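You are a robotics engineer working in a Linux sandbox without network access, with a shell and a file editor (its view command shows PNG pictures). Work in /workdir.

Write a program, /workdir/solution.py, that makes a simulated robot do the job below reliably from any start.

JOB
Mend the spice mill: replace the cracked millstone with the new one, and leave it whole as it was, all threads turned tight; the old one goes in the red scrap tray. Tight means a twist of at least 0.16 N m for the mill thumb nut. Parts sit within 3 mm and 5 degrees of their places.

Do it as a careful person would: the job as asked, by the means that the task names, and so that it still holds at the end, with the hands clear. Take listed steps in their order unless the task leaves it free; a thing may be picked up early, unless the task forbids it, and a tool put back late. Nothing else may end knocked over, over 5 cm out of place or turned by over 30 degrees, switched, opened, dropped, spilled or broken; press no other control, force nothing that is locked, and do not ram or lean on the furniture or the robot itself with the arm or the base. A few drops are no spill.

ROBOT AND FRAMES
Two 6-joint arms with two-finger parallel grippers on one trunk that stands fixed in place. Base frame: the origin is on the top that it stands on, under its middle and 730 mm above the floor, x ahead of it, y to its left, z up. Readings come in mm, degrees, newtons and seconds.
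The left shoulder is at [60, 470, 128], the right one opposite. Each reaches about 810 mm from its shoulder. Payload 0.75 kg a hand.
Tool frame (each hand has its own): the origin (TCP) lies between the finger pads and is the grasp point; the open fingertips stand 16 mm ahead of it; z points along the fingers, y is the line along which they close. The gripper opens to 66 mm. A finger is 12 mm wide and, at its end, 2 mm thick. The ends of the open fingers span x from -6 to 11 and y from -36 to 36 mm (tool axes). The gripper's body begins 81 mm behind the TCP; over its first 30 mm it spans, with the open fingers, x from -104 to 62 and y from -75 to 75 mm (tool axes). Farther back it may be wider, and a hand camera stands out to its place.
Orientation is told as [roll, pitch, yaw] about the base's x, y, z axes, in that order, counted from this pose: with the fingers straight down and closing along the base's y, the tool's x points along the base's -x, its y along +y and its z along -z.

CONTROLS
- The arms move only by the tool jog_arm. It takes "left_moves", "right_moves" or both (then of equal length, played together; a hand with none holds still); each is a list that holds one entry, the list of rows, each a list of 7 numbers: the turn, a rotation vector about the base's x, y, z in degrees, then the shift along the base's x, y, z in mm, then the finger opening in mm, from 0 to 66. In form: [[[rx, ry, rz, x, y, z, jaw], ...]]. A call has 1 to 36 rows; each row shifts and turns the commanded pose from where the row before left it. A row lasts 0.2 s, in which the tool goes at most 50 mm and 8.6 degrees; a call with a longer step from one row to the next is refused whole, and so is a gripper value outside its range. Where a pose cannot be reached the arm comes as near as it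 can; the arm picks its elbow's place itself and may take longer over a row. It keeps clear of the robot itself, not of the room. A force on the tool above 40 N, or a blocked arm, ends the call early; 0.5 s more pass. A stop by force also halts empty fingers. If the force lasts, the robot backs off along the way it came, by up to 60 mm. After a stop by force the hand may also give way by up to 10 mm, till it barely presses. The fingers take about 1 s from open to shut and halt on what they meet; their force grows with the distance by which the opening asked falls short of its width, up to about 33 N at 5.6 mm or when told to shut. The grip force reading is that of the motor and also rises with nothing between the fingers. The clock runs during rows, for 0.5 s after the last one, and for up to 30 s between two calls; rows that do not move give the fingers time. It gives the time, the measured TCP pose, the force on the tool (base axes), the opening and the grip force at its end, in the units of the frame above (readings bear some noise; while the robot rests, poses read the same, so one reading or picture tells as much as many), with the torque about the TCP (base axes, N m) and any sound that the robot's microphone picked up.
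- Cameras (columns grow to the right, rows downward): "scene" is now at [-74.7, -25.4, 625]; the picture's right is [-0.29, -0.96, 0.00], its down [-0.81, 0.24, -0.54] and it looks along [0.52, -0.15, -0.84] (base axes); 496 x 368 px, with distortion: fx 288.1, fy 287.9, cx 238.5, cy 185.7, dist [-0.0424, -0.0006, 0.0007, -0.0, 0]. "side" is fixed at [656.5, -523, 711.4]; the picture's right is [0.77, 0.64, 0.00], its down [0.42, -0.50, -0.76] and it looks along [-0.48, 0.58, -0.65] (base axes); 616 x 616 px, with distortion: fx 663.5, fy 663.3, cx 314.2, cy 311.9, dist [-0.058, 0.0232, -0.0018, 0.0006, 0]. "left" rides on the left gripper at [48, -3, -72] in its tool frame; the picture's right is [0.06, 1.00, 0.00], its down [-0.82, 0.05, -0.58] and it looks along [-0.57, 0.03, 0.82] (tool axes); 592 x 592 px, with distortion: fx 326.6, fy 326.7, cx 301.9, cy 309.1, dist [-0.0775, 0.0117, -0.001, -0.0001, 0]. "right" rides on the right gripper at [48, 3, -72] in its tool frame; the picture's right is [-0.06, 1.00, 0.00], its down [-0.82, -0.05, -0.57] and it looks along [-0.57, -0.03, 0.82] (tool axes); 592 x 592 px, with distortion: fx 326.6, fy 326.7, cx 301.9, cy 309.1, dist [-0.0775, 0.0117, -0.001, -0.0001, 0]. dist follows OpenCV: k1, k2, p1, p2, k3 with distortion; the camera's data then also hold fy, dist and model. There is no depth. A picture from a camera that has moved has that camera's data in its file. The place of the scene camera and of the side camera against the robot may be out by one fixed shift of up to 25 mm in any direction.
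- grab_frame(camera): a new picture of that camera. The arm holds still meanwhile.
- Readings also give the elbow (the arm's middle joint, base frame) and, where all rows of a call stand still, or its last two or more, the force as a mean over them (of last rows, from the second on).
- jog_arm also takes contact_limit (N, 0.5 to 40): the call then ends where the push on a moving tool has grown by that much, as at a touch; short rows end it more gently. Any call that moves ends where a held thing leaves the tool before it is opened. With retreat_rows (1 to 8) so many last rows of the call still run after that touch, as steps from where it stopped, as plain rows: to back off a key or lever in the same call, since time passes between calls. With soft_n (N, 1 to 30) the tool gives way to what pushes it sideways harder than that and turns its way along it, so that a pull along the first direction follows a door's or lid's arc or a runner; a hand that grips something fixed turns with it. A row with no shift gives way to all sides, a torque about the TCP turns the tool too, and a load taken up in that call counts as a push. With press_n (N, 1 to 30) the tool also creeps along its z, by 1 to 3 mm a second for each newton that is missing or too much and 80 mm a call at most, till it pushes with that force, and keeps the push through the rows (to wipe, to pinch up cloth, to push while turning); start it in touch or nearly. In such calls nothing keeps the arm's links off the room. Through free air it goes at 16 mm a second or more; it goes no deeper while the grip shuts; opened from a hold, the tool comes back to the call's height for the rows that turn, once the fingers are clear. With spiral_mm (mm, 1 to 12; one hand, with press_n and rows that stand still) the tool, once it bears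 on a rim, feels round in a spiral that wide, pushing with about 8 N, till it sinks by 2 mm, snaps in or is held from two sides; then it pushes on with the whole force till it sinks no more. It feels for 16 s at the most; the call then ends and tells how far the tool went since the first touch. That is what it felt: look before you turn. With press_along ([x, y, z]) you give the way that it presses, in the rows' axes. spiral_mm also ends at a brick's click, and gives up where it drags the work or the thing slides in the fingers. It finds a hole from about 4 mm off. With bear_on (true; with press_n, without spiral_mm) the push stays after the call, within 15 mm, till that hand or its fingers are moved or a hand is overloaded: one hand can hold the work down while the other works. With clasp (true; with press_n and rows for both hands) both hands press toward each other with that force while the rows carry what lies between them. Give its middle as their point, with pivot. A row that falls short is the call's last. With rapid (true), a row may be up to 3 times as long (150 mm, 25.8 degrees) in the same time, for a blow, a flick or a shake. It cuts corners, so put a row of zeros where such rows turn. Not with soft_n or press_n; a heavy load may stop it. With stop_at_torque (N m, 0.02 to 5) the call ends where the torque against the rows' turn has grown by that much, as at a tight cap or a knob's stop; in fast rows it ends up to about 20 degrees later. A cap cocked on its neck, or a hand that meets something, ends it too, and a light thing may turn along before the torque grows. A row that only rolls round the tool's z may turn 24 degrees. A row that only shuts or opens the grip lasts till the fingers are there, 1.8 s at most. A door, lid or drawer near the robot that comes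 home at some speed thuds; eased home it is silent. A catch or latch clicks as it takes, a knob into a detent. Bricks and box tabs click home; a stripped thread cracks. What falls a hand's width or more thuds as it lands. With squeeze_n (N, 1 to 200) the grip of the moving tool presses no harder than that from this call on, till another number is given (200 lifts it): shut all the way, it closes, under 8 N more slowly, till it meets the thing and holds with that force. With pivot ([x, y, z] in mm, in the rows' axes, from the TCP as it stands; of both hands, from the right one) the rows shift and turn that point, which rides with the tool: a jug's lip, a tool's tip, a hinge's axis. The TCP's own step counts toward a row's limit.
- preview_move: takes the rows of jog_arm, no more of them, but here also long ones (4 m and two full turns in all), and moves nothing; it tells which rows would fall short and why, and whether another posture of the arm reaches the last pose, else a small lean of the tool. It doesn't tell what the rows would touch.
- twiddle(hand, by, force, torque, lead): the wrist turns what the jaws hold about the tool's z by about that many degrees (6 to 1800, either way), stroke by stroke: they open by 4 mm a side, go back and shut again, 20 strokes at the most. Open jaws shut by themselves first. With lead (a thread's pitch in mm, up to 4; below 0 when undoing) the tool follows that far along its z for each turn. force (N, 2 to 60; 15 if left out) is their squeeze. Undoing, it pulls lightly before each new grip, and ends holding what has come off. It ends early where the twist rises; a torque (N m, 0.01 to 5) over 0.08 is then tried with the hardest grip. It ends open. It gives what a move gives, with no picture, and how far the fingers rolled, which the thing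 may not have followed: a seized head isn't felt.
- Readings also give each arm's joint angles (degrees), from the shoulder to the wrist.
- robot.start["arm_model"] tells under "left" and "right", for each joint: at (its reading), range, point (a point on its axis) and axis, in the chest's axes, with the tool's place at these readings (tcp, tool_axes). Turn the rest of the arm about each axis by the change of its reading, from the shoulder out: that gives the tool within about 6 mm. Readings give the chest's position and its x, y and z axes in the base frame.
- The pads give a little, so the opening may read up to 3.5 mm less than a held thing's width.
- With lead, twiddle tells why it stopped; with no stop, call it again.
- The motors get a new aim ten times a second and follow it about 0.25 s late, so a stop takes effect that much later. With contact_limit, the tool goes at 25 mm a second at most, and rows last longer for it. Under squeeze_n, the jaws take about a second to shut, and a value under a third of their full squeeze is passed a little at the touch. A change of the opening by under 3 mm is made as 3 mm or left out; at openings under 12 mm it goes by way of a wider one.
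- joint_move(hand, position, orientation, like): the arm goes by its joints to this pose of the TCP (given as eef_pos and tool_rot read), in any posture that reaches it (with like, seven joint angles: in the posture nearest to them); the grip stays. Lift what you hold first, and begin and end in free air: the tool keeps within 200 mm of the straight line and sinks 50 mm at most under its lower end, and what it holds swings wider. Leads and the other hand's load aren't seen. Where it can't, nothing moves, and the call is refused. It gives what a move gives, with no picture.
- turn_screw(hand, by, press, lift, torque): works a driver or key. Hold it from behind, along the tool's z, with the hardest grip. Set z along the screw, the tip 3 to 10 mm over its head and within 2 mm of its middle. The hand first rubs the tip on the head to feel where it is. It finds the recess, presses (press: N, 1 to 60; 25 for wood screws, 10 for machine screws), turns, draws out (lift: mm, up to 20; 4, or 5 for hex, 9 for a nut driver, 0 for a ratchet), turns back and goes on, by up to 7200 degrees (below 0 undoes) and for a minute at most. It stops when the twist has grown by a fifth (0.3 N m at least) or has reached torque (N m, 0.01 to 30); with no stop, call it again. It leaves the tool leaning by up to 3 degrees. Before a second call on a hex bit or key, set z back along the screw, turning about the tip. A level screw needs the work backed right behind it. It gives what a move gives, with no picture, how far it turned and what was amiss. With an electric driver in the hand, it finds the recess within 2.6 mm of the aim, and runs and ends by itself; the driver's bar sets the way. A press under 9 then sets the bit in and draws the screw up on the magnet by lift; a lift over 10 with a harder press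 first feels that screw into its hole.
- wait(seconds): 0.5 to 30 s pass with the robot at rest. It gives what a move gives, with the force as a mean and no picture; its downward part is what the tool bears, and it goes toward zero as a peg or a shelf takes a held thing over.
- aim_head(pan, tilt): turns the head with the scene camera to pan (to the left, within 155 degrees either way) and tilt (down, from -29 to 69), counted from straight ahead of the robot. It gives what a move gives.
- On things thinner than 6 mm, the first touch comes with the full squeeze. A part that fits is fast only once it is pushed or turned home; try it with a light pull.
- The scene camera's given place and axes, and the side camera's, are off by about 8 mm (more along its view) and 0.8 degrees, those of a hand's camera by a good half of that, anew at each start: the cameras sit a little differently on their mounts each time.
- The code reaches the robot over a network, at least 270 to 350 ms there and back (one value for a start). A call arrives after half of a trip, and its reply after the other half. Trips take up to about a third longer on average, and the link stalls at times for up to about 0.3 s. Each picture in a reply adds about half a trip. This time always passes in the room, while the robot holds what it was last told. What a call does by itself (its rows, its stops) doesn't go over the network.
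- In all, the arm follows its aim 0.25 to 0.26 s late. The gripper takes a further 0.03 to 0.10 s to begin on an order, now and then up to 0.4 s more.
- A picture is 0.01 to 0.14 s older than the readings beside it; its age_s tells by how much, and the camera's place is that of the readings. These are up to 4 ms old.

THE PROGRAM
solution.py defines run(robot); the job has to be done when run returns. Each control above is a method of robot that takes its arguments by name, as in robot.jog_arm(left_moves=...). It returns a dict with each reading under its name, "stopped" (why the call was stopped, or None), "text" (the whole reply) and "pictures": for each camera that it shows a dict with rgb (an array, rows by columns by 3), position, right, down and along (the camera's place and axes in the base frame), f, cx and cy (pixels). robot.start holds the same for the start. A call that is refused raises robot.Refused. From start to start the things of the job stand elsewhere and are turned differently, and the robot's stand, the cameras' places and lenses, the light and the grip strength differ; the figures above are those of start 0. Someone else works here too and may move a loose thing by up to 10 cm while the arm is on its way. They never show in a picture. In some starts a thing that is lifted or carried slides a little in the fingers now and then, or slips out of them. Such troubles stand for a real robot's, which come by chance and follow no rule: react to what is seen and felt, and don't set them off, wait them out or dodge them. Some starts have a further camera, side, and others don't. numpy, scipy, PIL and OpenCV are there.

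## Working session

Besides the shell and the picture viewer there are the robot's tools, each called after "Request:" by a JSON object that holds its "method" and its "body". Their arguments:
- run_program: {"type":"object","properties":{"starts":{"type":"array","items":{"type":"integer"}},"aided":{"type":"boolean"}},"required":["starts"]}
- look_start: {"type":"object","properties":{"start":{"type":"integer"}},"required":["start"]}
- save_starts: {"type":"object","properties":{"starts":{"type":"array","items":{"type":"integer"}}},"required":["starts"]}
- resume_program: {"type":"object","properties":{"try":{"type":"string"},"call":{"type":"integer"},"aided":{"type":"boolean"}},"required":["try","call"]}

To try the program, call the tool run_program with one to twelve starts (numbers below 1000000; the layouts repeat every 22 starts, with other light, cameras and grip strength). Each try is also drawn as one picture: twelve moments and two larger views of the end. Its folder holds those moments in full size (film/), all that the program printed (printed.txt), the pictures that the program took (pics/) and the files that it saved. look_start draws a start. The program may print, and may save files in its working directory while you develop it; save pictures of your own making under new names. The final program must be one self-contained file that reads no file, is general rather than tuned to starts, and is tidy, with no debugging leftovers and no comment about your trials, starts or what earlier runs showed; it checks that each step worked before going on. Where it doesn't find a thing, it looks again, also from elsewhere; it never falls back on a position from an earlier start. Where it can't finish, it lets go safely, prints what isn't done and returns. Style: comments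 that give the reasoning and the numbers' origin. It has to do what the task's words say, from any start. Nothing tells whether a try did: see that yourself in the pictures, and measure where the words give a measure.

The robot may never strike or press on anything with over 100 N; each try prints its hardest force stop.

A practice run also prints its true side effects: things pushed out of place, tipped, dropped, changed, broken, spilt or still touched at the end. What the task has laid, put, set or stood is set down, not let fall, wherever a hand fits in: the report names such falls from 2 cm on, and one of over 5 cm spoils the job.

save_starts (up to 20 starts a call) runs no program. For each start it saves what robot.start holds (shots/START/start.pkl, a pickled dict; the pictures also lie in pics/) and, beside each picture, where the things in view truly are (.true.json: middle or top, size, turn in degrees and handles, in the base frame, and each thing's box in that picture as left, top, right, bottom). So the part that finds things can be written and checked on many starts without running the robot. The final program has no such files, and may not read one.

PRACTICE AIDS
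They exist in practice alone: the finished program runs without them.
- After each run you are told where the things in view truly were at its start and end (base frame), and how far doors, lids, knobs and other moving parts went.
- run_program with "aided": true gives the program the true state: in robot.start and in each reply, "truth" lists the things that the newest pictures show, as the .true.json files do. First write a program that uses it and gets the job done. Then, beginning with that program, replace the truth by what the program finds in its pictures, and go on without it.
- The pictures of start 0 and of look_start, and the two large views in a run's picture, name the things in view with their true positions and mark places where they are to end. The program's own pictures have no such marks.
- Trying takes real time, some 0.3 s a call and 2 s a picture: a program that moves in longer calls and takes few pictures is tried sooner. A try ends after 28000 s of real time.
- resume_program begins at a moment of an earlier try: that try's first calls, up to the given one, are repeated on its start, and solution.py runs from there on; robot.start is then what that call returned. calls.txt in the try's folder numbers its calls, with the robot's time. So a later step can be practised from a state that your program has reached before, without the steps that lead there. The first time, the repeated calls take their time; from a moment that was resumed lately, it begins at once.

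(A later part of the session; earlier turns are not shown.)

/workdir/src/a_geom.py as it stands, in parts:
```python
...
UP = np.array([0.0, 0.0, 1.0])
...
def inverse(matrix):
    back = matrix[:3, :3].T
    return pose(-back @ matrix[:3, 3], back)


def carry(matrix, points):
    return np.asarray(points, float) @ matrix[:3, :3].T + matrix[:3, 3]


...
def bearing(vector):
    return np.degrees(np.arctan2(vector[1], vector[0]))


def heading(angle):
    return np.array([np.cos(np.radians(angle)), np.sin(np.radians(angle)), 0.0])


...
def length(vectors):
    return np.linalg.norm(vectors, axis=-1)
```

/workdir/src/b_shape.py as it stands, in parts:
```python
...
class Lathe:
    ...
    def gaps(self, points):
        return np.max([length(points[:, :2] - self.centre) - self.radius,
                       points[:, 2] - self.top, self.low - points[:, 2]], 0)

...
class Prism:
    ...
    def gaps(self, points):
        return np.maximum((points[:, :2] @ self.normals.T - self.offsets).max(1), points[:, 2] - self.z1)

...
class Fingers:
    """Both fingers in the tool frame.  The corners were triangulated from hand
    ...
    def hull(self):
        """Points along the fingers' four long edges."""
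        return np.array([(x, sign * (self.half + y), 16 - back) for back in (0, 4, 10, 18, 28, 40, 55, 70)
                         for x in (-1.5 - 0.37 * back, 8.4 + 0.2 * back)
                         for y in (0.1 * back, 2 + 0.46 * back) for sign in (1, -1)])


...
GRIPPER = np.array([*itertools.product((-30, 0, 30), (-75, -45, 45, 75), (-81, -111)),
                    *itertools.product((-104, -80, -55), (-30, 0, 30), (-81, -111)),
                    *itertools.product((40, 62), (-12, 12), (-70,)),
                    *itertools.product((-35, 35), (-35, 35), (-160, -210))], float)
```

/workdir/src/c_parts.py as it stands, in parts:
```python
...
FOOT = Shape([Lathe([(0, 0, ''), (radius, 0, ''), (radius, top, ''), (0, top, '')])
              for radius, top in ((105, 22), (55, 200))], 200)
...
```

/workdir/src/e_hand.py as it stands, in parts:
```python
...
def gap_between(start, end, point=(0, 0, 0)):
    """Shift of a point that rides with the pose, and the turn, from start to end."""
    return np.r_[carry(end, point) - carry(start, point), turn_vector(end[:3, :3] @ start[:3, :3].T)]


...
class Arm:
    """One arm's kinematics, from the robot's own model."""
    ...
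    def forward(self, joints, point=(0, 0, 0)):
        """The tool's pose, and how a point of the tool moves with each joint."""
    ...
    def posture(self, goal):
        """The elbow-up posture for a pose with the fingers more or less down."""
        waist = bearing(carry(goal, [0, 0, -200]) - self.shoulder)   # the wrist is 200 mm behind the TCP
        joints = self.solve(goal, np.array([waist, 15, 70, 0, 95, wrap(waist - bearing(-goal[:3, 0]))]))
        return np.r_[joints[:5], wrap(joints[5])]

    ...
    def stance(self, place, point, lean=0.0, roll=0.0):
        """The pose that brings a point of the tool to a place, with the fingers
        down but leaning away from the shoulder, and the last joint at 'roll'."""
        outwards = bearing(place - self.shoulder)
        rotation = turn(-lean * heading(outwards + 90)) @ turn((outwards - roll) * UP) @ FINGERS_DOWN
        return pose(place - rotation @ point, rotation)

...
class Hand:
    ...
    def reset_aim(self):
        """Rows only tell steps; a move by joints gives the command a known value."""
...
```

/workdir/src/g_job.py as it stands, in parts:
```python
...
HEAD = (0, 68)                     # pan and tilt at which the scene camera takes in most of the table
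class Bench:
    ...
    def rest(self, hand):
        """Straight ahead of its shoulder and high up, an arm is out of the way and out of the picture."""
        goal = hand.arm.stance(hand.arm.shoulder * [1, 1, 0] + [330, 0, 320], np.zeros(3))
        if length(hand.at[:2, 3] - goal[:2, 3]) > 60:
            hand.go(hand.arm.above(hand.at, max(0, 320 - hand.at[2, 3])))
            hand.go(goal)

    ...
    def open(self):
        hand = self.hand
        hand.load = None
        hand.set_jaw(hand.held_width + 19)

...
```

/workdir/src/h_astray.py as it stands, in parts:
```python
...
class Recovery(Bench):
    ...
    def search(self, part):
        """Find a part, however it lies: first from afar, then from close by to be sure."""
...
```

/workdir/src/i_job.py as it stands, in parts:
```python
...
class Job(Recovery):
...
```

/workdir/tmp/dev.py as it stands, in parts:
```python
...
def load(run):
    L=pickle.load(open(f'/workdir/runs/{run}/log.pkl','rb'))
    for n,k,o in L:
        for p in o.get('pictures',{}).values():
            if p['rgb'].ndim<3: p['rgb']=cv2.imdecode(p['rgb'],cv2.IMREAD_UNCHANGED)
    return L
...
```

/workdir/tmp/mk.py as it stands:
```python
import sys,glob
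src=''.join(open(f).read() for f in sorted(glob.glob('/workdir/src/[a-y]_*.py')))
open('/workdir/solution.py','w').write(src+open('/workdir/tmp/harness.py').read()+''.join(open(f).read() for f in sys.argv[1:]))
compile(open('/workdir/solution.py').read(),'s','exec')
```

View /workdir/tmp/m.png

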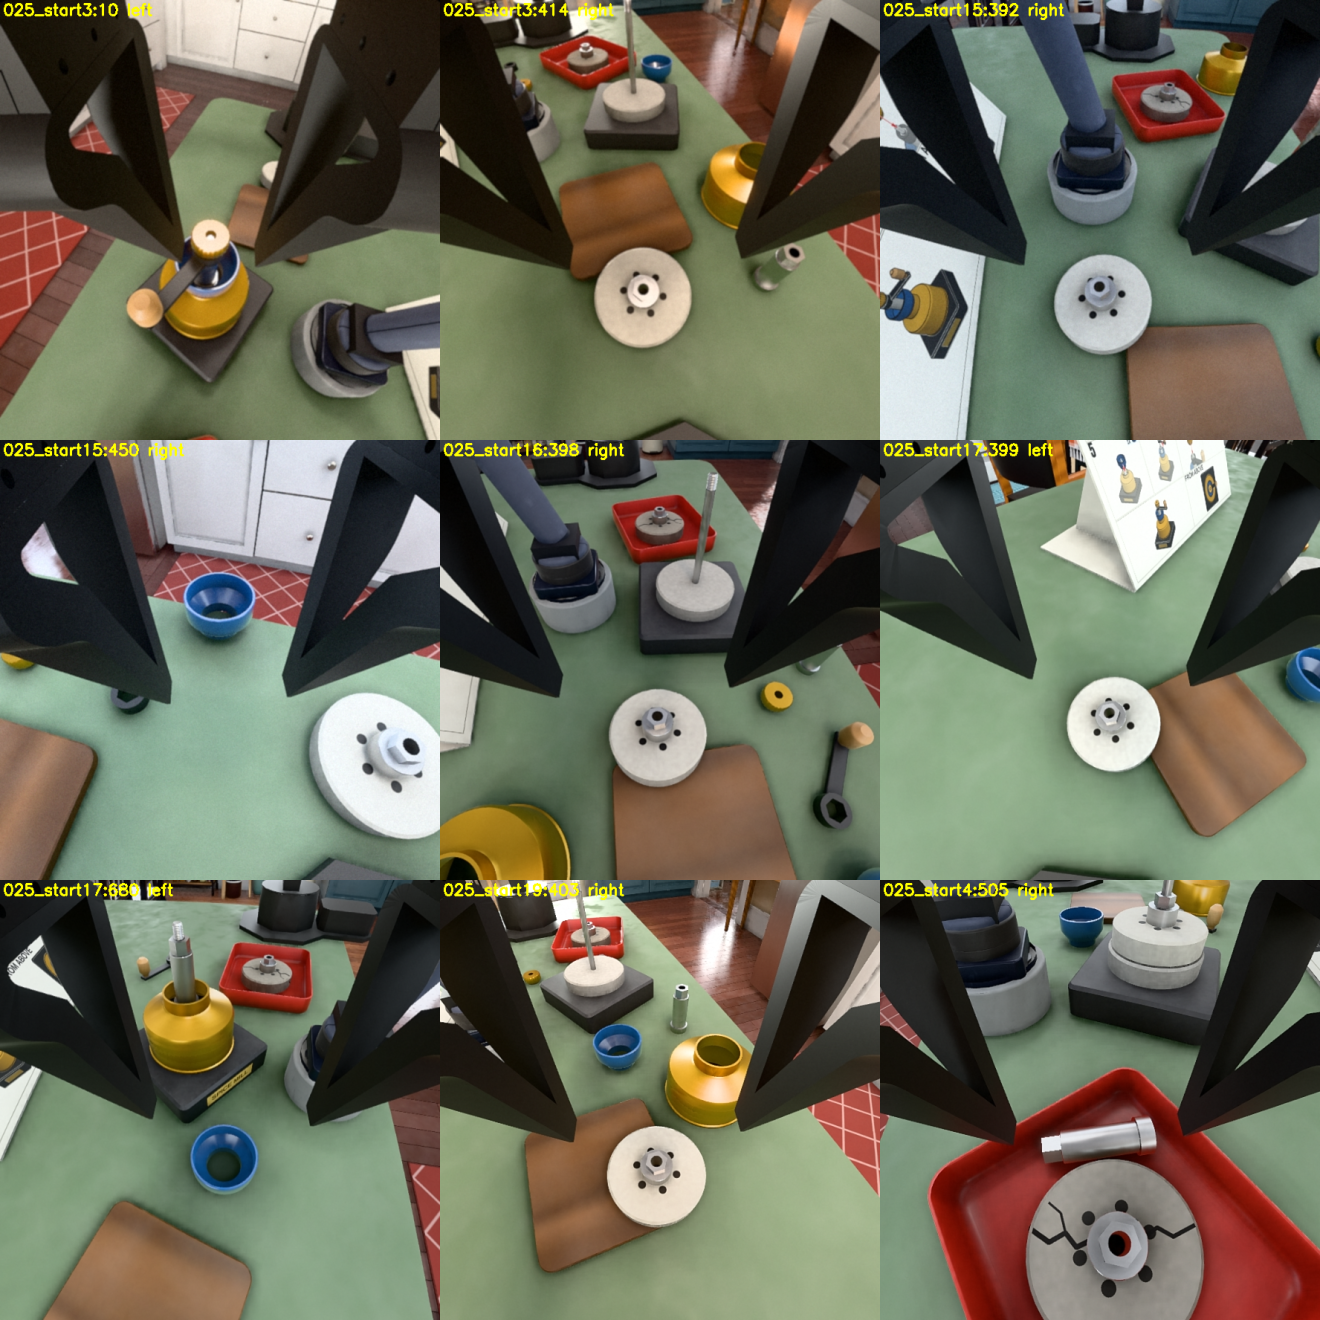

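```bash
cd /workdir && cp -r src tmp/src_v5 && grep -l preview_move tmp/*.py; grep -rh -A3 "preview" runs/00*/printed.txt | head -20; cat > tmp/x_map.py <<'E'

def main(r):
    r.aim_head(pan=HEAD[0],tilt=HEAD[1])
    job=Job(r); out=[]
    for hand in job.hands: job.rest(hand); hand.reset_aim()
    r.grab_frame(camera='scene')
    t0=time.time()
    def probe(hand,poses,tag):
        start=hand.arm.forward(hand.aim)[0]; ps=[start]+poses
        rows=[[*np.roll(gap_between(a,b),3).tolist(),66.0] for a,b in zip(ps,ps[1:])]
        try: o=r.preview_move(**{hand.side+'_moves':[rows]})
        except r.Refused as e: o={'text':'REFUSED '+str(e)}
        out.append((hand.side,tag,poses,{k:v for k,v in o.items() if k not in('pictures','truth')}))
        if len(out)<6: print(tag,o['text'][:900],time.time()-t0)
    hand=job.hands[1]; arm=hand.arm; sh=arm.shoulder*[1,1,0]
    for z in (25,110,200,280,340):
      for b in (-150,-125,-100,-75,-50,-20,10):
        for lean,roll in ((0,0),(0,90),(0,-90),(0,160),(30,0)):
            if time.time()-t0>600: break
            c=np.array([-0.12*(z+100),0,0]); u=heading(b)
            poses=[arm.stance(c+d*u+z*UP,np.zeros(3),lean,roll) for d in np.linspace(250,75,26)]
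            via=[arm.stance(sh+250*heading(bearing(poses[0][:3,3]-sh))+max(z,200)*UP,np.zeros(3),lean,roll/2)]
            probe(hand,via+poses,('post',z,b,lean,roll))
    for z in (15,40,110,200):
      for lean in (-45,-25,0,15,30,45):
        for roll in (0,90,160):
            if time.time()-t0>900: break
            poses=[arm.stance(sh+d*heading(30)+z*UP,np.zeros(3),lean,roll) for d in np.linspace(380,110,28)]
            probe(hand,[arm.stance(sh+380*heading(15)+200*UP,np.zeros(3),lean/2,roll/2)]+poses,('self',z,30,lean,roll))
    pickle.dump(out,open('map.pkl','wb')); print(len(out),time.time()-t0)
E
python3 tmp/mk.py tmp/x_map.py
```

```text
(no output)
```

Request:
{"method": "run_program", "body": {"starts": [0], "aided": true}}

```text
start 0: the program ran to its end; ended at 85 s after 254 calls; force stops 0; side effects: none; picture: runs/026_start0/film.png
truly, at the start (base frame, mm): spice mill base middle [176.0, -84.0, 82.0], turned 109.0 degrees; new millstone middle [124.0, -318.0, 31.0], turned -166.0 degrees; drive sleeve middle [176.0, -83.0, 118.0], turned 109.0 degrees; mill hood middle [176.0, -84.0, 68.0], turned 109.0 degrees; mill hopper middle [176.0, -84.0, 110.0], turned 109.0 degrees; mill crank middle [165.0, -52.0, 157.0], turned 109.0 degrees; mill thumb nut middle [176.0, -84.0, 161.0], turned 109.0 degrees; cracked millstone middle [176.0, -84.0, 73.0], turned 109.0 degrees; scrap top [186.0, 186.0, 4.0], turned 89.0 degrees; millstone board middle [90.0, -279.0, 5.0], turned 76.0 degrees
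truly, at the end (base frame, mm): spice mill base middle [176.0, -84.0, 82.0], turned 109.0 degrees; new millstone middle [124.0, -318.0, 31.0], turned -166.0 degrees; drive sleeve middle [176.0, -83.0, 118.0], turned 109.0 degrees; mill hood middle [176.0, -84.0, 68.0], turned 109.0 degrees; mill hopper middle [176.0, -84.0, 110.0], turned 109.0 degrees; mill crank middle [165.0, -52.0, 157.0], turned 109.0 degrees; mill thumb nut middle [176.0, -84.0, 161.0], turned 109.0 degrees; cracked millstone middle [176.0, -84.0, 73.0], turned 109.0 degrees; scrap top [186.0, 186.0, 4.0], turned 89.0 degrees
('post', 25, -150, 0, 0) right hand would fall short: row 25, 26, 27 (row 25: the arm would meet the robot's body; short by 4.0 mm and 1.0 degrees; no clear posture reaches the last pose from here) 3.0763890743255615
('post', 25, -150, 0, 90) right hand would fall short: row 19, 20, 21, 22, 23, 24, 25, 26, 27 (row 19: the arm would meet the robot's body; short by 5.0 mm and 1.0 degrees; no clear posture reaches the last pose from here; it does with the tool turned by [14.0, 5.0, 0.0] degrees about the base axes) 5.815727710723877
('post', 25, -150, 0, -90) every row is in reach 7.8000876903533936
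('post', 25, -150, 0, 160) right hand would fall short: row 25, 26, 27 (row 25: the arm would meet the robot's body; short by 6.0 mm and 1.0 degrees; no clear posture reaches the last pose from here) 10.040292978286743
('post', 25, -150, 30, 0) right hand would fall short: row 26, 27 (row 26: the arm would meet the robot's body; short by 9.0 mm and 1.0 degrees; no clear posture reaches the last pose from here) 12.396559238433838
247 512.1914122104645
```

```bash
cd /workdir && cat > tmp/map1.py <<'E'
from dev import *
import re
M=pickle.load(open('/workdir/runs/026_start0/map.pkl','rb'))
rows={}
for side,tag,poses,o in M:
    t=o['text']; m=re.search(r'\(row (\d+): ([^;]*);',t)
    if tag[0]=='post':
        d=np.linspace(250,75,26); k=int(m[1])-2 if m else None
        rows.setdefault(('post',tag[3],tag[4],tag[1]),[]).append('  -  ' if k is None else f'{d[max(k,0)]:4.0f}'+('*' if k<=0 else 'b' if 'body' in m[2] else 'j' if 'joint' in m[2] else '?'))
    else:
        d=np.linspace(380,110,28); k=int(m[1])-2 if m else None
        rows.setdefault(('self',0,tag[4],tag[1]),[]).append('  -  ' if k is None else f'{d[max(k,0)]:4.0f}'+('*' if k<=0 else '')+m[2][-22:])
for k in sorted(rows): print(k,*rows[k],sep=' |')
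print({re.search(r'\(row (\d+): ([^;]*);',o['text'])[2] for *_,o in M if '(row' in o['text']})
E
cd tmp && python3 map1.py
```

```text
('post', 0, -90, 25) |  -   |  -   |  96b | 103b | 103b | 124b | 124b
('post', 0, -90, 110) |  82b |  -   |  89b |  89b |  75b | 110b | 110b
('post', 0, -90, 200) |  89b |  82b |  89b |  82b |  -   |  89b |  89b
('post', 0, -90, 280) | 103b |  89b |  89b |  -   |  -   |  -   | 250*
('post', 0, -90, 340) | 250* |  96b |  82b |  -   |  -   |  75j | 250*
('post', 0, 0, 25) |  89b |  89b | 103b | 131b |  82b | 117b | 117b
('post', 0, 0, 110) | 103b |  -   | 124b | 117b |  -   |  82b |  82b
('post', 0, 0, 200) | 117b |  96b | 131b | 103b |  -   |  -   |  -  
('post', 0, 0, 280) | 131b | 110b | 124b |  -   |  -   |  -   | 250*
('post', 0, 0, 340) | 250* | 117b | 124b |  -   |  -   |  75j | 250*
('post', 0, 90, 25) | 131b |  -   |  96b | 103b | 110b |  89b |  89b
('post', 0, 90, 110) | 145b |  -   |  89b |  89b |  82b |  -   |  -  
('post', 0, 90, 200) | 159b |  89b |  89b |  82b |  -   |  -   |  -  
('post', 0, 90, 280) | 173b |  96b |  89b |  -   |  -   |  -   | 250*
('post', 0, 90, 340) | 250* | 103b |  82b |  -   |  -   |  75j | 250*
('post', 0, 160, 25) |  89b |  89b |  89b |  75b |  89b | 110b | 117b
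('post', 0, 160, 110) | 103b |  89b |  -   |  75b |  -   |  -   |  89b
('post', 0, 160, 200) | 117b |  89b |  -   |  -   |  -   |  -   |  -  
('post', 0, 160, 280) | 131b |  89b |  -   |  -   |  -   |  -   | 250*
('post', 0, 160, 340) | 250* |  -   |  -   |  -   |  -   |  82j | 250*
('post', 30, 0, 25) |  82b |  75b |  -   |  -   |  -   | 110b | 124b
('post', 30, 0, 110) |  -   |  -   |  -   |  -   |  -   |  82b |  89b
('post', 30, 0, 200) |  89b |  -   |  -   |  -   |  -   |  -   |  -  
('post', 30, 0, 280) | 103b |  -   |  -   |  -   |  -   |  -   |  -  
('post', 30, 0, 340) | 110b |  -   |  -   |  -   |  -   |  -   |  -  
('self', 0, 0, 15) | 110 meet the robot's body | 110 meet the robot's body | 130 meet the robot's body | 190 meet the robot's body | 210 meet the robot's body | 210 meet the robot's body
('self', 0, 0, 40) | 120 meet the robot's body | 120 meet the robot's body | 120 meet the robot's body | 140 meet the robot's body | 210 meet the robot's body | 210 meet the robot's body
('self', 0, 0, 110) |  -   |  -   |  -   |  -   |  -   | 130 meet the robot's body
('self', 0, 0, 200) | 380*(1 is at the shoulder) |  -   |  -   |  -   |  -   |  -  
('self', 0, 90, 15) | 140 meet the robot's body | 150 meet the robot's body | 170 meet the robot's body | 210 meet the robot's body | 220 meet the robot's body | 380*pose from this posture
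('self', 0, 90, 40) | 150 meet the robot's body | 150 meet the robot's body | 170 meet the robot's body | 180 meet the robot's body | 220 meet the robot's body | 380*pose from this posture
('self', 0, 90, 110) |  -   |  -   |  -   | 130 meet the robot's body | 140 meet the robot's body | 160 meet the robot's body
('self', 0, 90, 200) | 380*(1 is at the shoulder) |  -   |  -   |  -   |  -   |  -  
('self', 0, 160, 15) | 120 meet the robot's body | 120 meet the robot's body | 150 meet the robot's body | 230 meet the robot's body | 260 meet the robot's body | 380*pose from this posture
('self', 0, 160, 40) | 130 meet the robot's body | 120 meet the robot's body | 140 meet the robot's body | 180 meet the robot's body | 260 meet the robot's body | 380*pose from this posture
('self', 0, 160, 110) |  -   |  -   |  -   | 120 meet the robot's body | 160 meet the robot's body | 210 meet the robot's body
('self', 0, 160, 200) | 380*(1 is at the shoulder) |  -   |  -   |  -   |  -   |  -  
{"the arm would meet the robot's body", "the arm can't take that pose from this posture", 'joint 5 at its end (1 is at the shoulder)'}
```

```bash
cd /workdir/tmp && cat > map2.py <<'E'
from dev import *
import re
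M=pickle.load(open('/workdir/runs/026_start0/map.pkl','rb'))
st=pickle.load(open('/workdir/runs/026_start0/log.pkl','rb'))[0][2]
arm=Arm(st,'right'); print(arm.range.T, arm.points, arm.shoulder)
for side,tag,poses,o in M:
    if tag[0]!='self' or tag[4]!=0: continue
    m=re.search(r'\(row (\d+): ([^;]*);',o['text']); k=int(m[1])-2 if m else len(poses)
    if k>0:
        p=poses[k-1]; pts=carry(p,np.vstack([Fingers(66).hull(),GRIPPER]))
        print(tag,'last clear',length((p[:3,3]-arm.shoulder)[:2]).round(),arm.posture(p),'foot gap',FOOT.gaps(pts-arm.shoulder*[1,1,0]).min().round(),bool(m))
E
python3 map2.py; cd ..; grep -h -B3 -A3 "SHORT\|Refused\|does not reach" runs/024_start*/out.txt | cut -c1-200 | head -60
```

```text
[[-175. -104.    2. -175. -105. -175.]
 [ 175.   70.  178.  175.  126.  175.]] [[  59.99 -469.98   79.8 ]
 [  59.99 -469.98  127.8 ]
 [ 107.07 -414.76  425.  ]
 [ 233.21 -267.01  472.6 ]
 [ 296.18 -193.18  496.4 ]
 [ 295.18 -194.48  391.7 ]] [  59.99 -469.98  127.8 ]
('self', 15, 30, -45, 0) last clear 130.0 [ 29.98  10.68 137.72   0.    76.65  -0.05] foot gap 12.0 True
('self', 15, 30, -25, 0) last clear 130.0 [ 29.98  -5.64 147.62   0.    63.07  -0.05] foot gap 15.0 True
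('self', 15, 30, 0, 0) last clear 150.0 [ 29.98 -22.78 157.97  -0.    44.86  -0.04] foot gap 32.0 True
('self', 15, 30, 15, 0) last clear 210.0 [ 29.98 -19.19 157.16  -0.01  27.07  -0.04] foot gap 45.0 True
('self', 15, 30, 30, 0) last clear 230.0 [ 29.98 -20.03 163.85  -0.06   6.23   0.02] foot gap 37.0 True
('self', 15, 30, 45, 0) last clear 230.0 [ 29.99 -16.53 173.54   0.03 -21.96  -0.07] foot gap 12.0 True
('self', 40, 30, -45, 0) last clear 140.0 [ 29.98   7.28 134.83   0.    82.93  -0.05] foot gap 22.0 True
('self', 40, 30, -25, 0) last clear 140.0 [ 29.98  -8.83 143.93   0.    69.95  -0.05] foot gap 25.0 True
('self', 40, 30, 0, 0) last clear 140.0 [ 29.98 -30.81 156.81  -0.    54.05  -0.04] foot gap 24.0 True
('self', 40, 30, 15, 0) last clear 160.0 [ 29.99 -38.73 162.38  -0.01  41.4   -0.03] foot gap 28.0 True
('self', 40, 30, 30, 0) last clear 230.0 [ 29.98 -27.42 161.47  -0.02  15.99  -0.02] foot gap 46.0 True
('self', 40, 30, 45, 0) last clear 230.0 [ 29.99 -29.18 171.54   0.09  -7.32  -0.13] foot gap 12.0 True
('self', 110, 30, -45, 0) last clear 110.0 [ 29.98  -8.77 136.19   0.    97.63  -0.05] foot gap 43.0 False
('self', 110, 30, -25, 0) last clear 110.0 [ 29.98 -25.23 141.69   0.    88.59  -0.05] foot gap 29.0 False
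('self', 110, 30, 0, 0) last clear 110.0 [ 29.99 -47.99 150.14  -0.    77.9   -0.04] foot gap -6.0 False
('self', 110, 30, 15, 0) last clear 110.0 [ 30.   -63.28 155.76  -0.01  72.57  -0.03] foot gap -21.0 False
('self', 110, 30, 30, 0) last clear 110.0 [ 30.09 -80.46 161.49  -0.06  69.02   0.07] foot gap -31.0 False
('self', 110, 30, 45, 0) last clear 150.0 [ 30.11 -82.64 167.67  -0.12  50.02   0.12] foot gap -2.0 True
('self', 200, 30, -25, 0) last clear 110.0 [ 29.98 -30.99 127.63   0.   108.4   -0.05] foot gap 46.0 False
('self', 200, 30, 0, 0) last clear 110.0 [ 29.99 -49.21 133.31  -0.    95.94  -0.04] foot gap 43.0 False
('self', 200, 30, 15, 0) last clear 110.0 [ 30.   -61.06 137.99  -0.01  88.12  -0.03] foot gap 35.0 False
('self', 200, 30, 30, 0) last clear 110.0 [ 30.09 -73.67 143.44  -0.06  80.28   0.06] foot gap 28.0 False
('self', 200, 30, 45, 0) last clear 110.0 [-149.82  -70.59  149.51    0.25  146.03 -179.7 ] foot gap 6.0 False
[742 1654s]  spot right [  45. -150.    0.] 50.0 1228.05
[742 1654s]  easiest (np.float64(34.348164592856534), (0, np.float64(-30.0)))
[742 1654s] PICK UP drive sleeve [  53.8  -23.5  165.1  -49.1   16.  -110.4]
[746 1667s]  SHORT [ 12.9   2.1 -30.4  -0.1  -0.2   0.1]
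[748 1669s]  SHORT [ 13.2   2.5 -29.5  -0.   -0.3   0.1]
[748 1669s] ^^^^^^^^^^^^^^^^^^^^^^^^^^
  File "solution.py", line 2020, in slipping
    if part not in armed or length((goal-hand.at)[:2,3])<100: return go(hand,goal,pace)
--
           ~~~~~~~~~~~~^^
Refused: it found no way there; nothing moved

--
[2626 4552s]  spot left [230. 235.   0.] 48.94 1320.78
[2626 4552s]  easiest (np.float64(77.72761772923177), (180, np.float64(30.0)))
[2626 4552s] PICK UP drive sleeve [-26.3 -25.2 166.5 -46.7  15.5  65.9]
[2632 4563s] TROUBLE the arm does not reach there
[2634 4565s]  rise 3.0 [-4.4 -0.8 -1.7 -0.   0.5 -0.8] [ 0 -1 -2]
[2635 4566s]  rise 6.0 [-2.6 -1.5 -0.2  0.   0.5 -1. ] [ 0  0 -2]
[2636 4568s]  rise 10.0 [-1.6 -0.8 -0.5 -0.   0.4 -0.5] [ 0 -1 -3]
--
[2749 4843s]  spot left [210. 215.   0.] 48.94 1289.22
[2749 4843s]  easiest (np.float64(165.86055222522785), (0, np.float64(-25.0)))
[2749 4843s] PICK UP drive sleeve [ -28.9  -24.7  163.8  -26.2   18.9 -137.1]
[2753 4856s] TROUBLE the arm does not reach there
[2756 4859s]  rise 3.0 [ 0.3 -0.3 -0.3 -0.1 -0.1  0.1] [ 1  0 -3]
[2757 4860s]  rise 6.0 [ 1.4 -0.4 -0.3 -0.  -0.1  0.2] [ 0  0 -2]
[2758 4862s]  rise 10.0 [ 0.8 -0.7 -0.5 -0.   0.2  0.1] [ 0  0 -1]
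--
       [  -0. ,   -1. ,    0. , -119.1],
       [  -0.1,    0. ,    1. ,   21.9],
       [   0. ,    0. ,    0. ,    1. ]]))
[789 1468s]  SHORT [-1.1  0.1 15.9  1.1 -1.2 -0.1]
[791 1470s]  SHORT [-1.2 -0.3 17.   1.2 -1.3  0. ]
[793 1472s]  SHORT [-1.4 -0.5 18.3  1.3 -1.6 -0. ]
[800 1485s]  approach [ 0.8  0.5 -0.8  0.  -0.2 -0.1]
[801 1485s]  load mill hopper [-0.1  0.  -0.1 -0.   0.2  1.1] 0.9 220 [-21.5  -0.1  30.3] [45.7  0.2] T[172,-114,55,80,4] 1
[801 1485s] LAY mill hopper 3.15 3.17 [51.6 28.3 94.3 39.4 92.1 39.6]
--
       [  -0.6,   -0.8,   -0. , -283.3],
       [  -0.1,    0. ,    1. ,   21.9],
       [   0. ,    0. ,    0. ,    1. ]]))
[825 1516s]  SHORT [-0.3 -5.8  5.6  0.4 -0.5  0.7]
[827 1518s]  SHORT [-0.5 -4.3  6.8  0.8 -0.7  0.4]
[834 1528s]  approach [ 0.7  0.1  0.1  0.1  0.1 -0.1]
[835 1528s]  load mill hopper [-0.1 -0.1 -0.1 -0.2  0.2  0.3] 0.86 220 [-21.5  -0.1  30.3] [45.7  0.3] T[250,-278,56,110,4] 1
[835 1528s] LAY mill hopper 3.17 2.95 [ 38.9  24.9 100.2   9.6 103.8   5.6]
--
       [  -0.1,   -1. ,    0. , -119. ],
       [  -0.1,    0. ,    1. ,   21.9],
       [   0. ,    0. ,    0. ,    1. ]]))
[858 1556s]  SHORT [ 0.2  0.7 17.3  1.1 -1.3 -0. ]
[860 1559s]  SHORT [-0.1  0.6 18.4  1.3 -1.5 -0. ]
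[862 1561s]  SHORT [-0.2  0.3 19.5  1.4 -1.7 -0. ]
[869 1573s]  approach [ 0.1 -0.8 -0.4 -0.1  0.1  0. ]
[870 1573s]  load mill hopper [-0.1  0.1 -0.1  0.   0.2 -0. ] 0.89 220 [-21.5  -0.1  30.3] [45.8  0.2] T[171,-115,56,80,4] 1
[870 1573s] LAY mill hopper 3.18 2.9 [51.6 28.3 94.4 39.5 92.4 39.5]
```

```bash
cd /workdir/tmp && cat > map3.py <<'E'
from dev import *
import re
from scipy.optimize import least_squares
M=pickle.load(open('/workdir/runs/026_start0/map.pkl','rb'))
st=pickle.load(open('/workdir/runs/026_start0/log.pkl','rb'))[0][2]
arm=Arm(st,'right')
data=[]
for side,tag,poses,o in M:
    m=re.search(r'\(row (\d+): ([^;]*);',o['text']); k=int(m[1])-2 if m else len(poses)
    if k<=0: continue
    if m and 'body' in m[2]: data.append((tag,poses[k-1],poses[k]))
    else: data.append((tag,poses[k-1],None))
def box(x,y,z,step=15):
    g=[np.linspace(a,b,max(2,int(abs(b-a)/step)+2)) for a,b in (x,y,z)]
    return np.array(list(itertools.product(*g)))
def boxd(p,x,y,z):
    lo=np.array([x[0],y[0],z[0]]); hi=np.array([x[1],y[1],z[1]]); d=np.maximum(lo-p,p-hi)
    return length(np.maximum(d,0))+np.minimum(d.max(1),0)
names='slope r rb hb rail_x0 rail_x1 rail_y mx0 mx1 my mz0 mz1 cx cy cz0 cz1 w fr fh fr2'.split()
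p0=np.array([-.2,35,65,80,-30,30,75,-104,-30,30,-111,-81,62,15,-85,-60,35,115,65,65.])
F=Fingers(66).hull()
def boxes(p):
    s,r,rb,hb,rx0,rx1,ry,mx0,mx1,my,mz0,mz1,cx,cy,cz0,cz1,w,fr,fh,fr2=p
    return [((rx0,rx1),(-ry,ry),(-111,-81)),((mx0,mx1),(-my,my),(mz0,mz1)),((30,cx),(-cy,cy),(cz0,cz1)),((-w,w),(-w,w),(-210,-111))]
def cyl(P,c,r,h):
    d=np.column_stack([length(P[:,:2]-c)-r,P[:,2]-h]); return length(np.maximum(d,0))+np.minimum(d.max(1),0)
def gap(p,at,kind):
    B=boxes(p); s,r,rb,hb=p[:4]; fr,fh,fr2=p[-3:]
    P=carry(at,np.vstack([F]+[np.array(list(itertools.product(*[np.linspace(a,b,5) for a,b in bx]))) for bx in B]))
    if kind=='self': return min(cyl(P,arm.shoulder[:2],fr,fh).min(),cyl(P,arm.shoulder[:2],fr2,170).min())
    z=np.linspace(0,620,125); ax=carry(inverse(at),np.column_stack([s*z,0*z,z]))
    g=min(boxd(ax,*b).min() for b in B)-r
    g=min(g,length(ax[:,None]-F).min()-r)
    return min(g,cyl(P,np.zeros(2),rb,hb).min())
def res(p):
    o=[]
    for tag,a,b in data:
        ga=gap(p,a,tag[0]); o.append(min(ga,0) if b is None else (ga+gap(p,b,tag[0]))/2)
    return np.r_[o,(p-p0)/np.r_[.1,[8]*19]]
f=least_squares(res,p0,loss='soft_l1',f_scale=4,x_scale=np.r_[.01,[3]*19],diff_step=None,max_nfev=30)
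print(dict(zip(names,f.x.round(2).tolist()))); r=res(f.x)[:len(data)]; print(np.abs(r).mean(),np.abs(r).max())
for (tag,a,b),x in zip(data,r):
    if abs(x)>12: print(tag,b is not None,round(x))
E
time python3 map3.py
```

```text
{'slope': -0.24, 'r': 21.56, 'rb': 43.85, 'hb': 94.22, 'rail_x0': -24.07, 'rail_x1': 18.41, 'rail_y': 75.43, 'mx0': -111.96, 'mx1': -30.0, 'my': 22.39, 'mz0': -114.81, 'mz1': -89.29, 'cx': 67.13, 'cy': 0.98, 'cz0': -83.03, 'cz1': -70.37, 'w': 18.64, 'fr': 121.32, 'fh': 90.27, 'fr2': 26.04}
2.741616077838369 17.836474735629146
('post', 25, -150, 0, 0) True -15
('post', 25, -150, 0, 160) True -12
('post', 25, -100, 0, 0) True -14
('post', 110, -125, 0, 90) False -13
('post', 110, -125, 30, 0) False -15
('post', 200, -125, 30, 0) False -15
('post', 280, -125, 0, 0) True 16
('post', 280, -125, 30, 0) False -12
('post', 340, -125, 0, 0) True 18
('self', 110, 30, 30, 0) False -16
('self', 110, 30, 45, 0) True 13
real	1m42.723s
user	1m42.626s
sys	0m0.084s
```

```bash
cd /workdir && ls runs/025_start3 runs/025_start3/pics | head -20; sed -n '1,12p' runs/025_start3/calls.txt | cut -c1-400; ls shots; ls runs | sed 's/_start/ /' | awk '{a[$1]=a[$1]" "$2} END{for(k in a) print k,a[k]}' | sort | tail -12; cat shots/3/pics/000_scene.true.json | head -c 1500; cat tmp/t_plan.py | head -50; df -h /workdir | tail -1; free -g | head -2
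```

```text
runs/025_start3:
calls.txt
film
film.png
log.pkl
out.txt
pics
printed.txt
solution.py

runs/025_start3/pics:
000_left.json
000_left.png
000_right.json
000_right.png
000_scene.json
000_scene.png
000_side.json
000_side.png
010_scene.json
1 1.3 s aim_head
2 2.3 s joint_move
3 3.6 s jog_arm
4 7.2 s jog_arm
5 8.3 s joint_move
6 9.5 s jog_arm
7 14.0 s jog_arm
8 14.3 s grab_frame
9 24.8 s jog_arm
10 25.2 s grab_frame
11 38.9 s jog_arm
12 40.0 s jog_arm
0
1
10
11
12
13
14
15
16
17
18
19
2
22
23
3
32
35
4
5
6
7
8
9
014  10
015  10
017  1 10 4 9
018  0 1 10 2 4 9
019  0 1 2 3 5 6 8 9
020  10 11 12 13 14 15 16 17 18 19 4 7
021  0 1 11 12 13 14 15 2 3 5 7 9
022  22 23 24 25 26 27 28 29 30 31 32 33
023  13
024  0 1 2 4
025  10 11 13 15 16 17 18 19 3 4 5 8
026  0
{"time_s": 0.0, "things": [{"name": "spice mill base", "centre": [170.0, -5.0, 82.0], "size": [132.0, 132.0, 163.0], "yaw": 70.0, "tilt": 0, "foot_top_z": [0.0, 163.0], "box": [212, 173, 273, 232]}, {"name": "new millstone", "centre": [101.0, -271.0, 26.0], "size": [84.0, 84.0, 41.0], "yaw": 33.0, "tilt": 8, "foot_top_z": [-2.0, 54.0], "box": [324, 215, 356, 247]}, {"name": "drive sleeve", "centre": [170.0, -5.0, 118.0], "size": [22.0, 25.0, 66.0], "yaw": 70.0, "tilt": 1, "foot_top_z": [85.0, 151.0], "box": [239, 185, 249, 194]}, {"name": "mill hood", "centre": [170.0, -5.0, 68.0], "size": [99.0, 99.0, 68.0], "yaw": 70.0, "tilt": 0, "foot_top_z": [34.0, 102.0], "box": [226, 179, 263, 216]}, {"name": "mill hopper", "centre": [170.0, -5.0, 110.0], "size": [58.0, 58.0, 36.0], "yaw": 70.0, "tilt": 0, "foot_top_z": [92.0, 128.0], "box": [232, 176, 256, 198]}, {"name": "mill crank", "centre": [181.0, 26.0, 157.0], "size": [88.0, 27.0, 37.0], "yaw": 70.0, "tilt": 3, "foot_top_z": [137.0, 178.0], "box": [214, 161, 250, 186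]}, {"name": "mill thumb nut", "centre": [170.0, -5.0, 161.0], "size": [30.0, 30.0, 15.0], "yaw": 70.0, "tilt": 0, "foot_top_z": [153.0, 168.0], "box": [238, 170, 251, 184]}, {"name": "cracked millstone", "centre": [170.0, -5.0, 73.0], "size": [84.0, 84.0, 41.0], "yaw": 70.0, "tilt": 0, "foot_top_z": [52.0, 93.0]}, {"name": "scrap", "top": [131.0, 218.0, 4.0], "size": [154.0, 134.0], "yaw": 119.0}, {"name": "red scrap tray", "centre": [131.0, 218.0, 15.0], "size": [exec(open('tmp/dev.py').read())
def dbg(*a): print('   ',*a)
def tru(n): return ''
st,T=shot(0)
class R: start=st
j=Job(R); j.hand=h=j.hands[1]; h.expect_mill(upright((176,-84,0),109)); j.tray=upright((186,186,0),89); j.leaflet=np.full(GROUND.shape[:2],999.); j.crank_yaw=0; j.new_stone.at=upright((124,-318,10))
j.fitted=[j.old_stone]
for part,tilt,spin in ((j.sleeve,91,0),(j.crank,90,90),(j.nut,180,0),(j.nut,90,0),(j.hopper,180,0),(j.hood,137,0)):
  for tw in (0,120,240):
    part.at=part.shape.laid(np.array([290,-230,0.]),tilt,tw,spin); print(part.name,tilt,tw); t=time.time()
    def pick(part,grasp,hover,handle,width):
        g=grasp(part.at); h.load=part; h.grip=inverse(g)@part.at; h.width=h.held_width=width; print('    pick',h.arm.posture(g).round(),'pad z',carry(g,PAD)[2].round(1))
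    j.pick_up=pick; j.pick_up_anyhow(part)
    class Z(Exception): pass
    def bring(at): print('    put',h.arm.posture(at@inverse(h.grip)).round(),'tilt',round(tilt_of(at)),'%.1fs'%(time.time()-t)); raise Z
    j.bring=bring
    dbg0=dbg
    def dbg(*a): pass
    try: j.set_down_anyhow(np.array([255,-200,0.]))
    except Z: pass
    dbg=dbg0; part.at=np.eye(4)
/dev/vda        252G  4.8G   77G   6% /
               total        used        free      shared  buff/cache   available
Mem:               3           0           3           0           0           3
```

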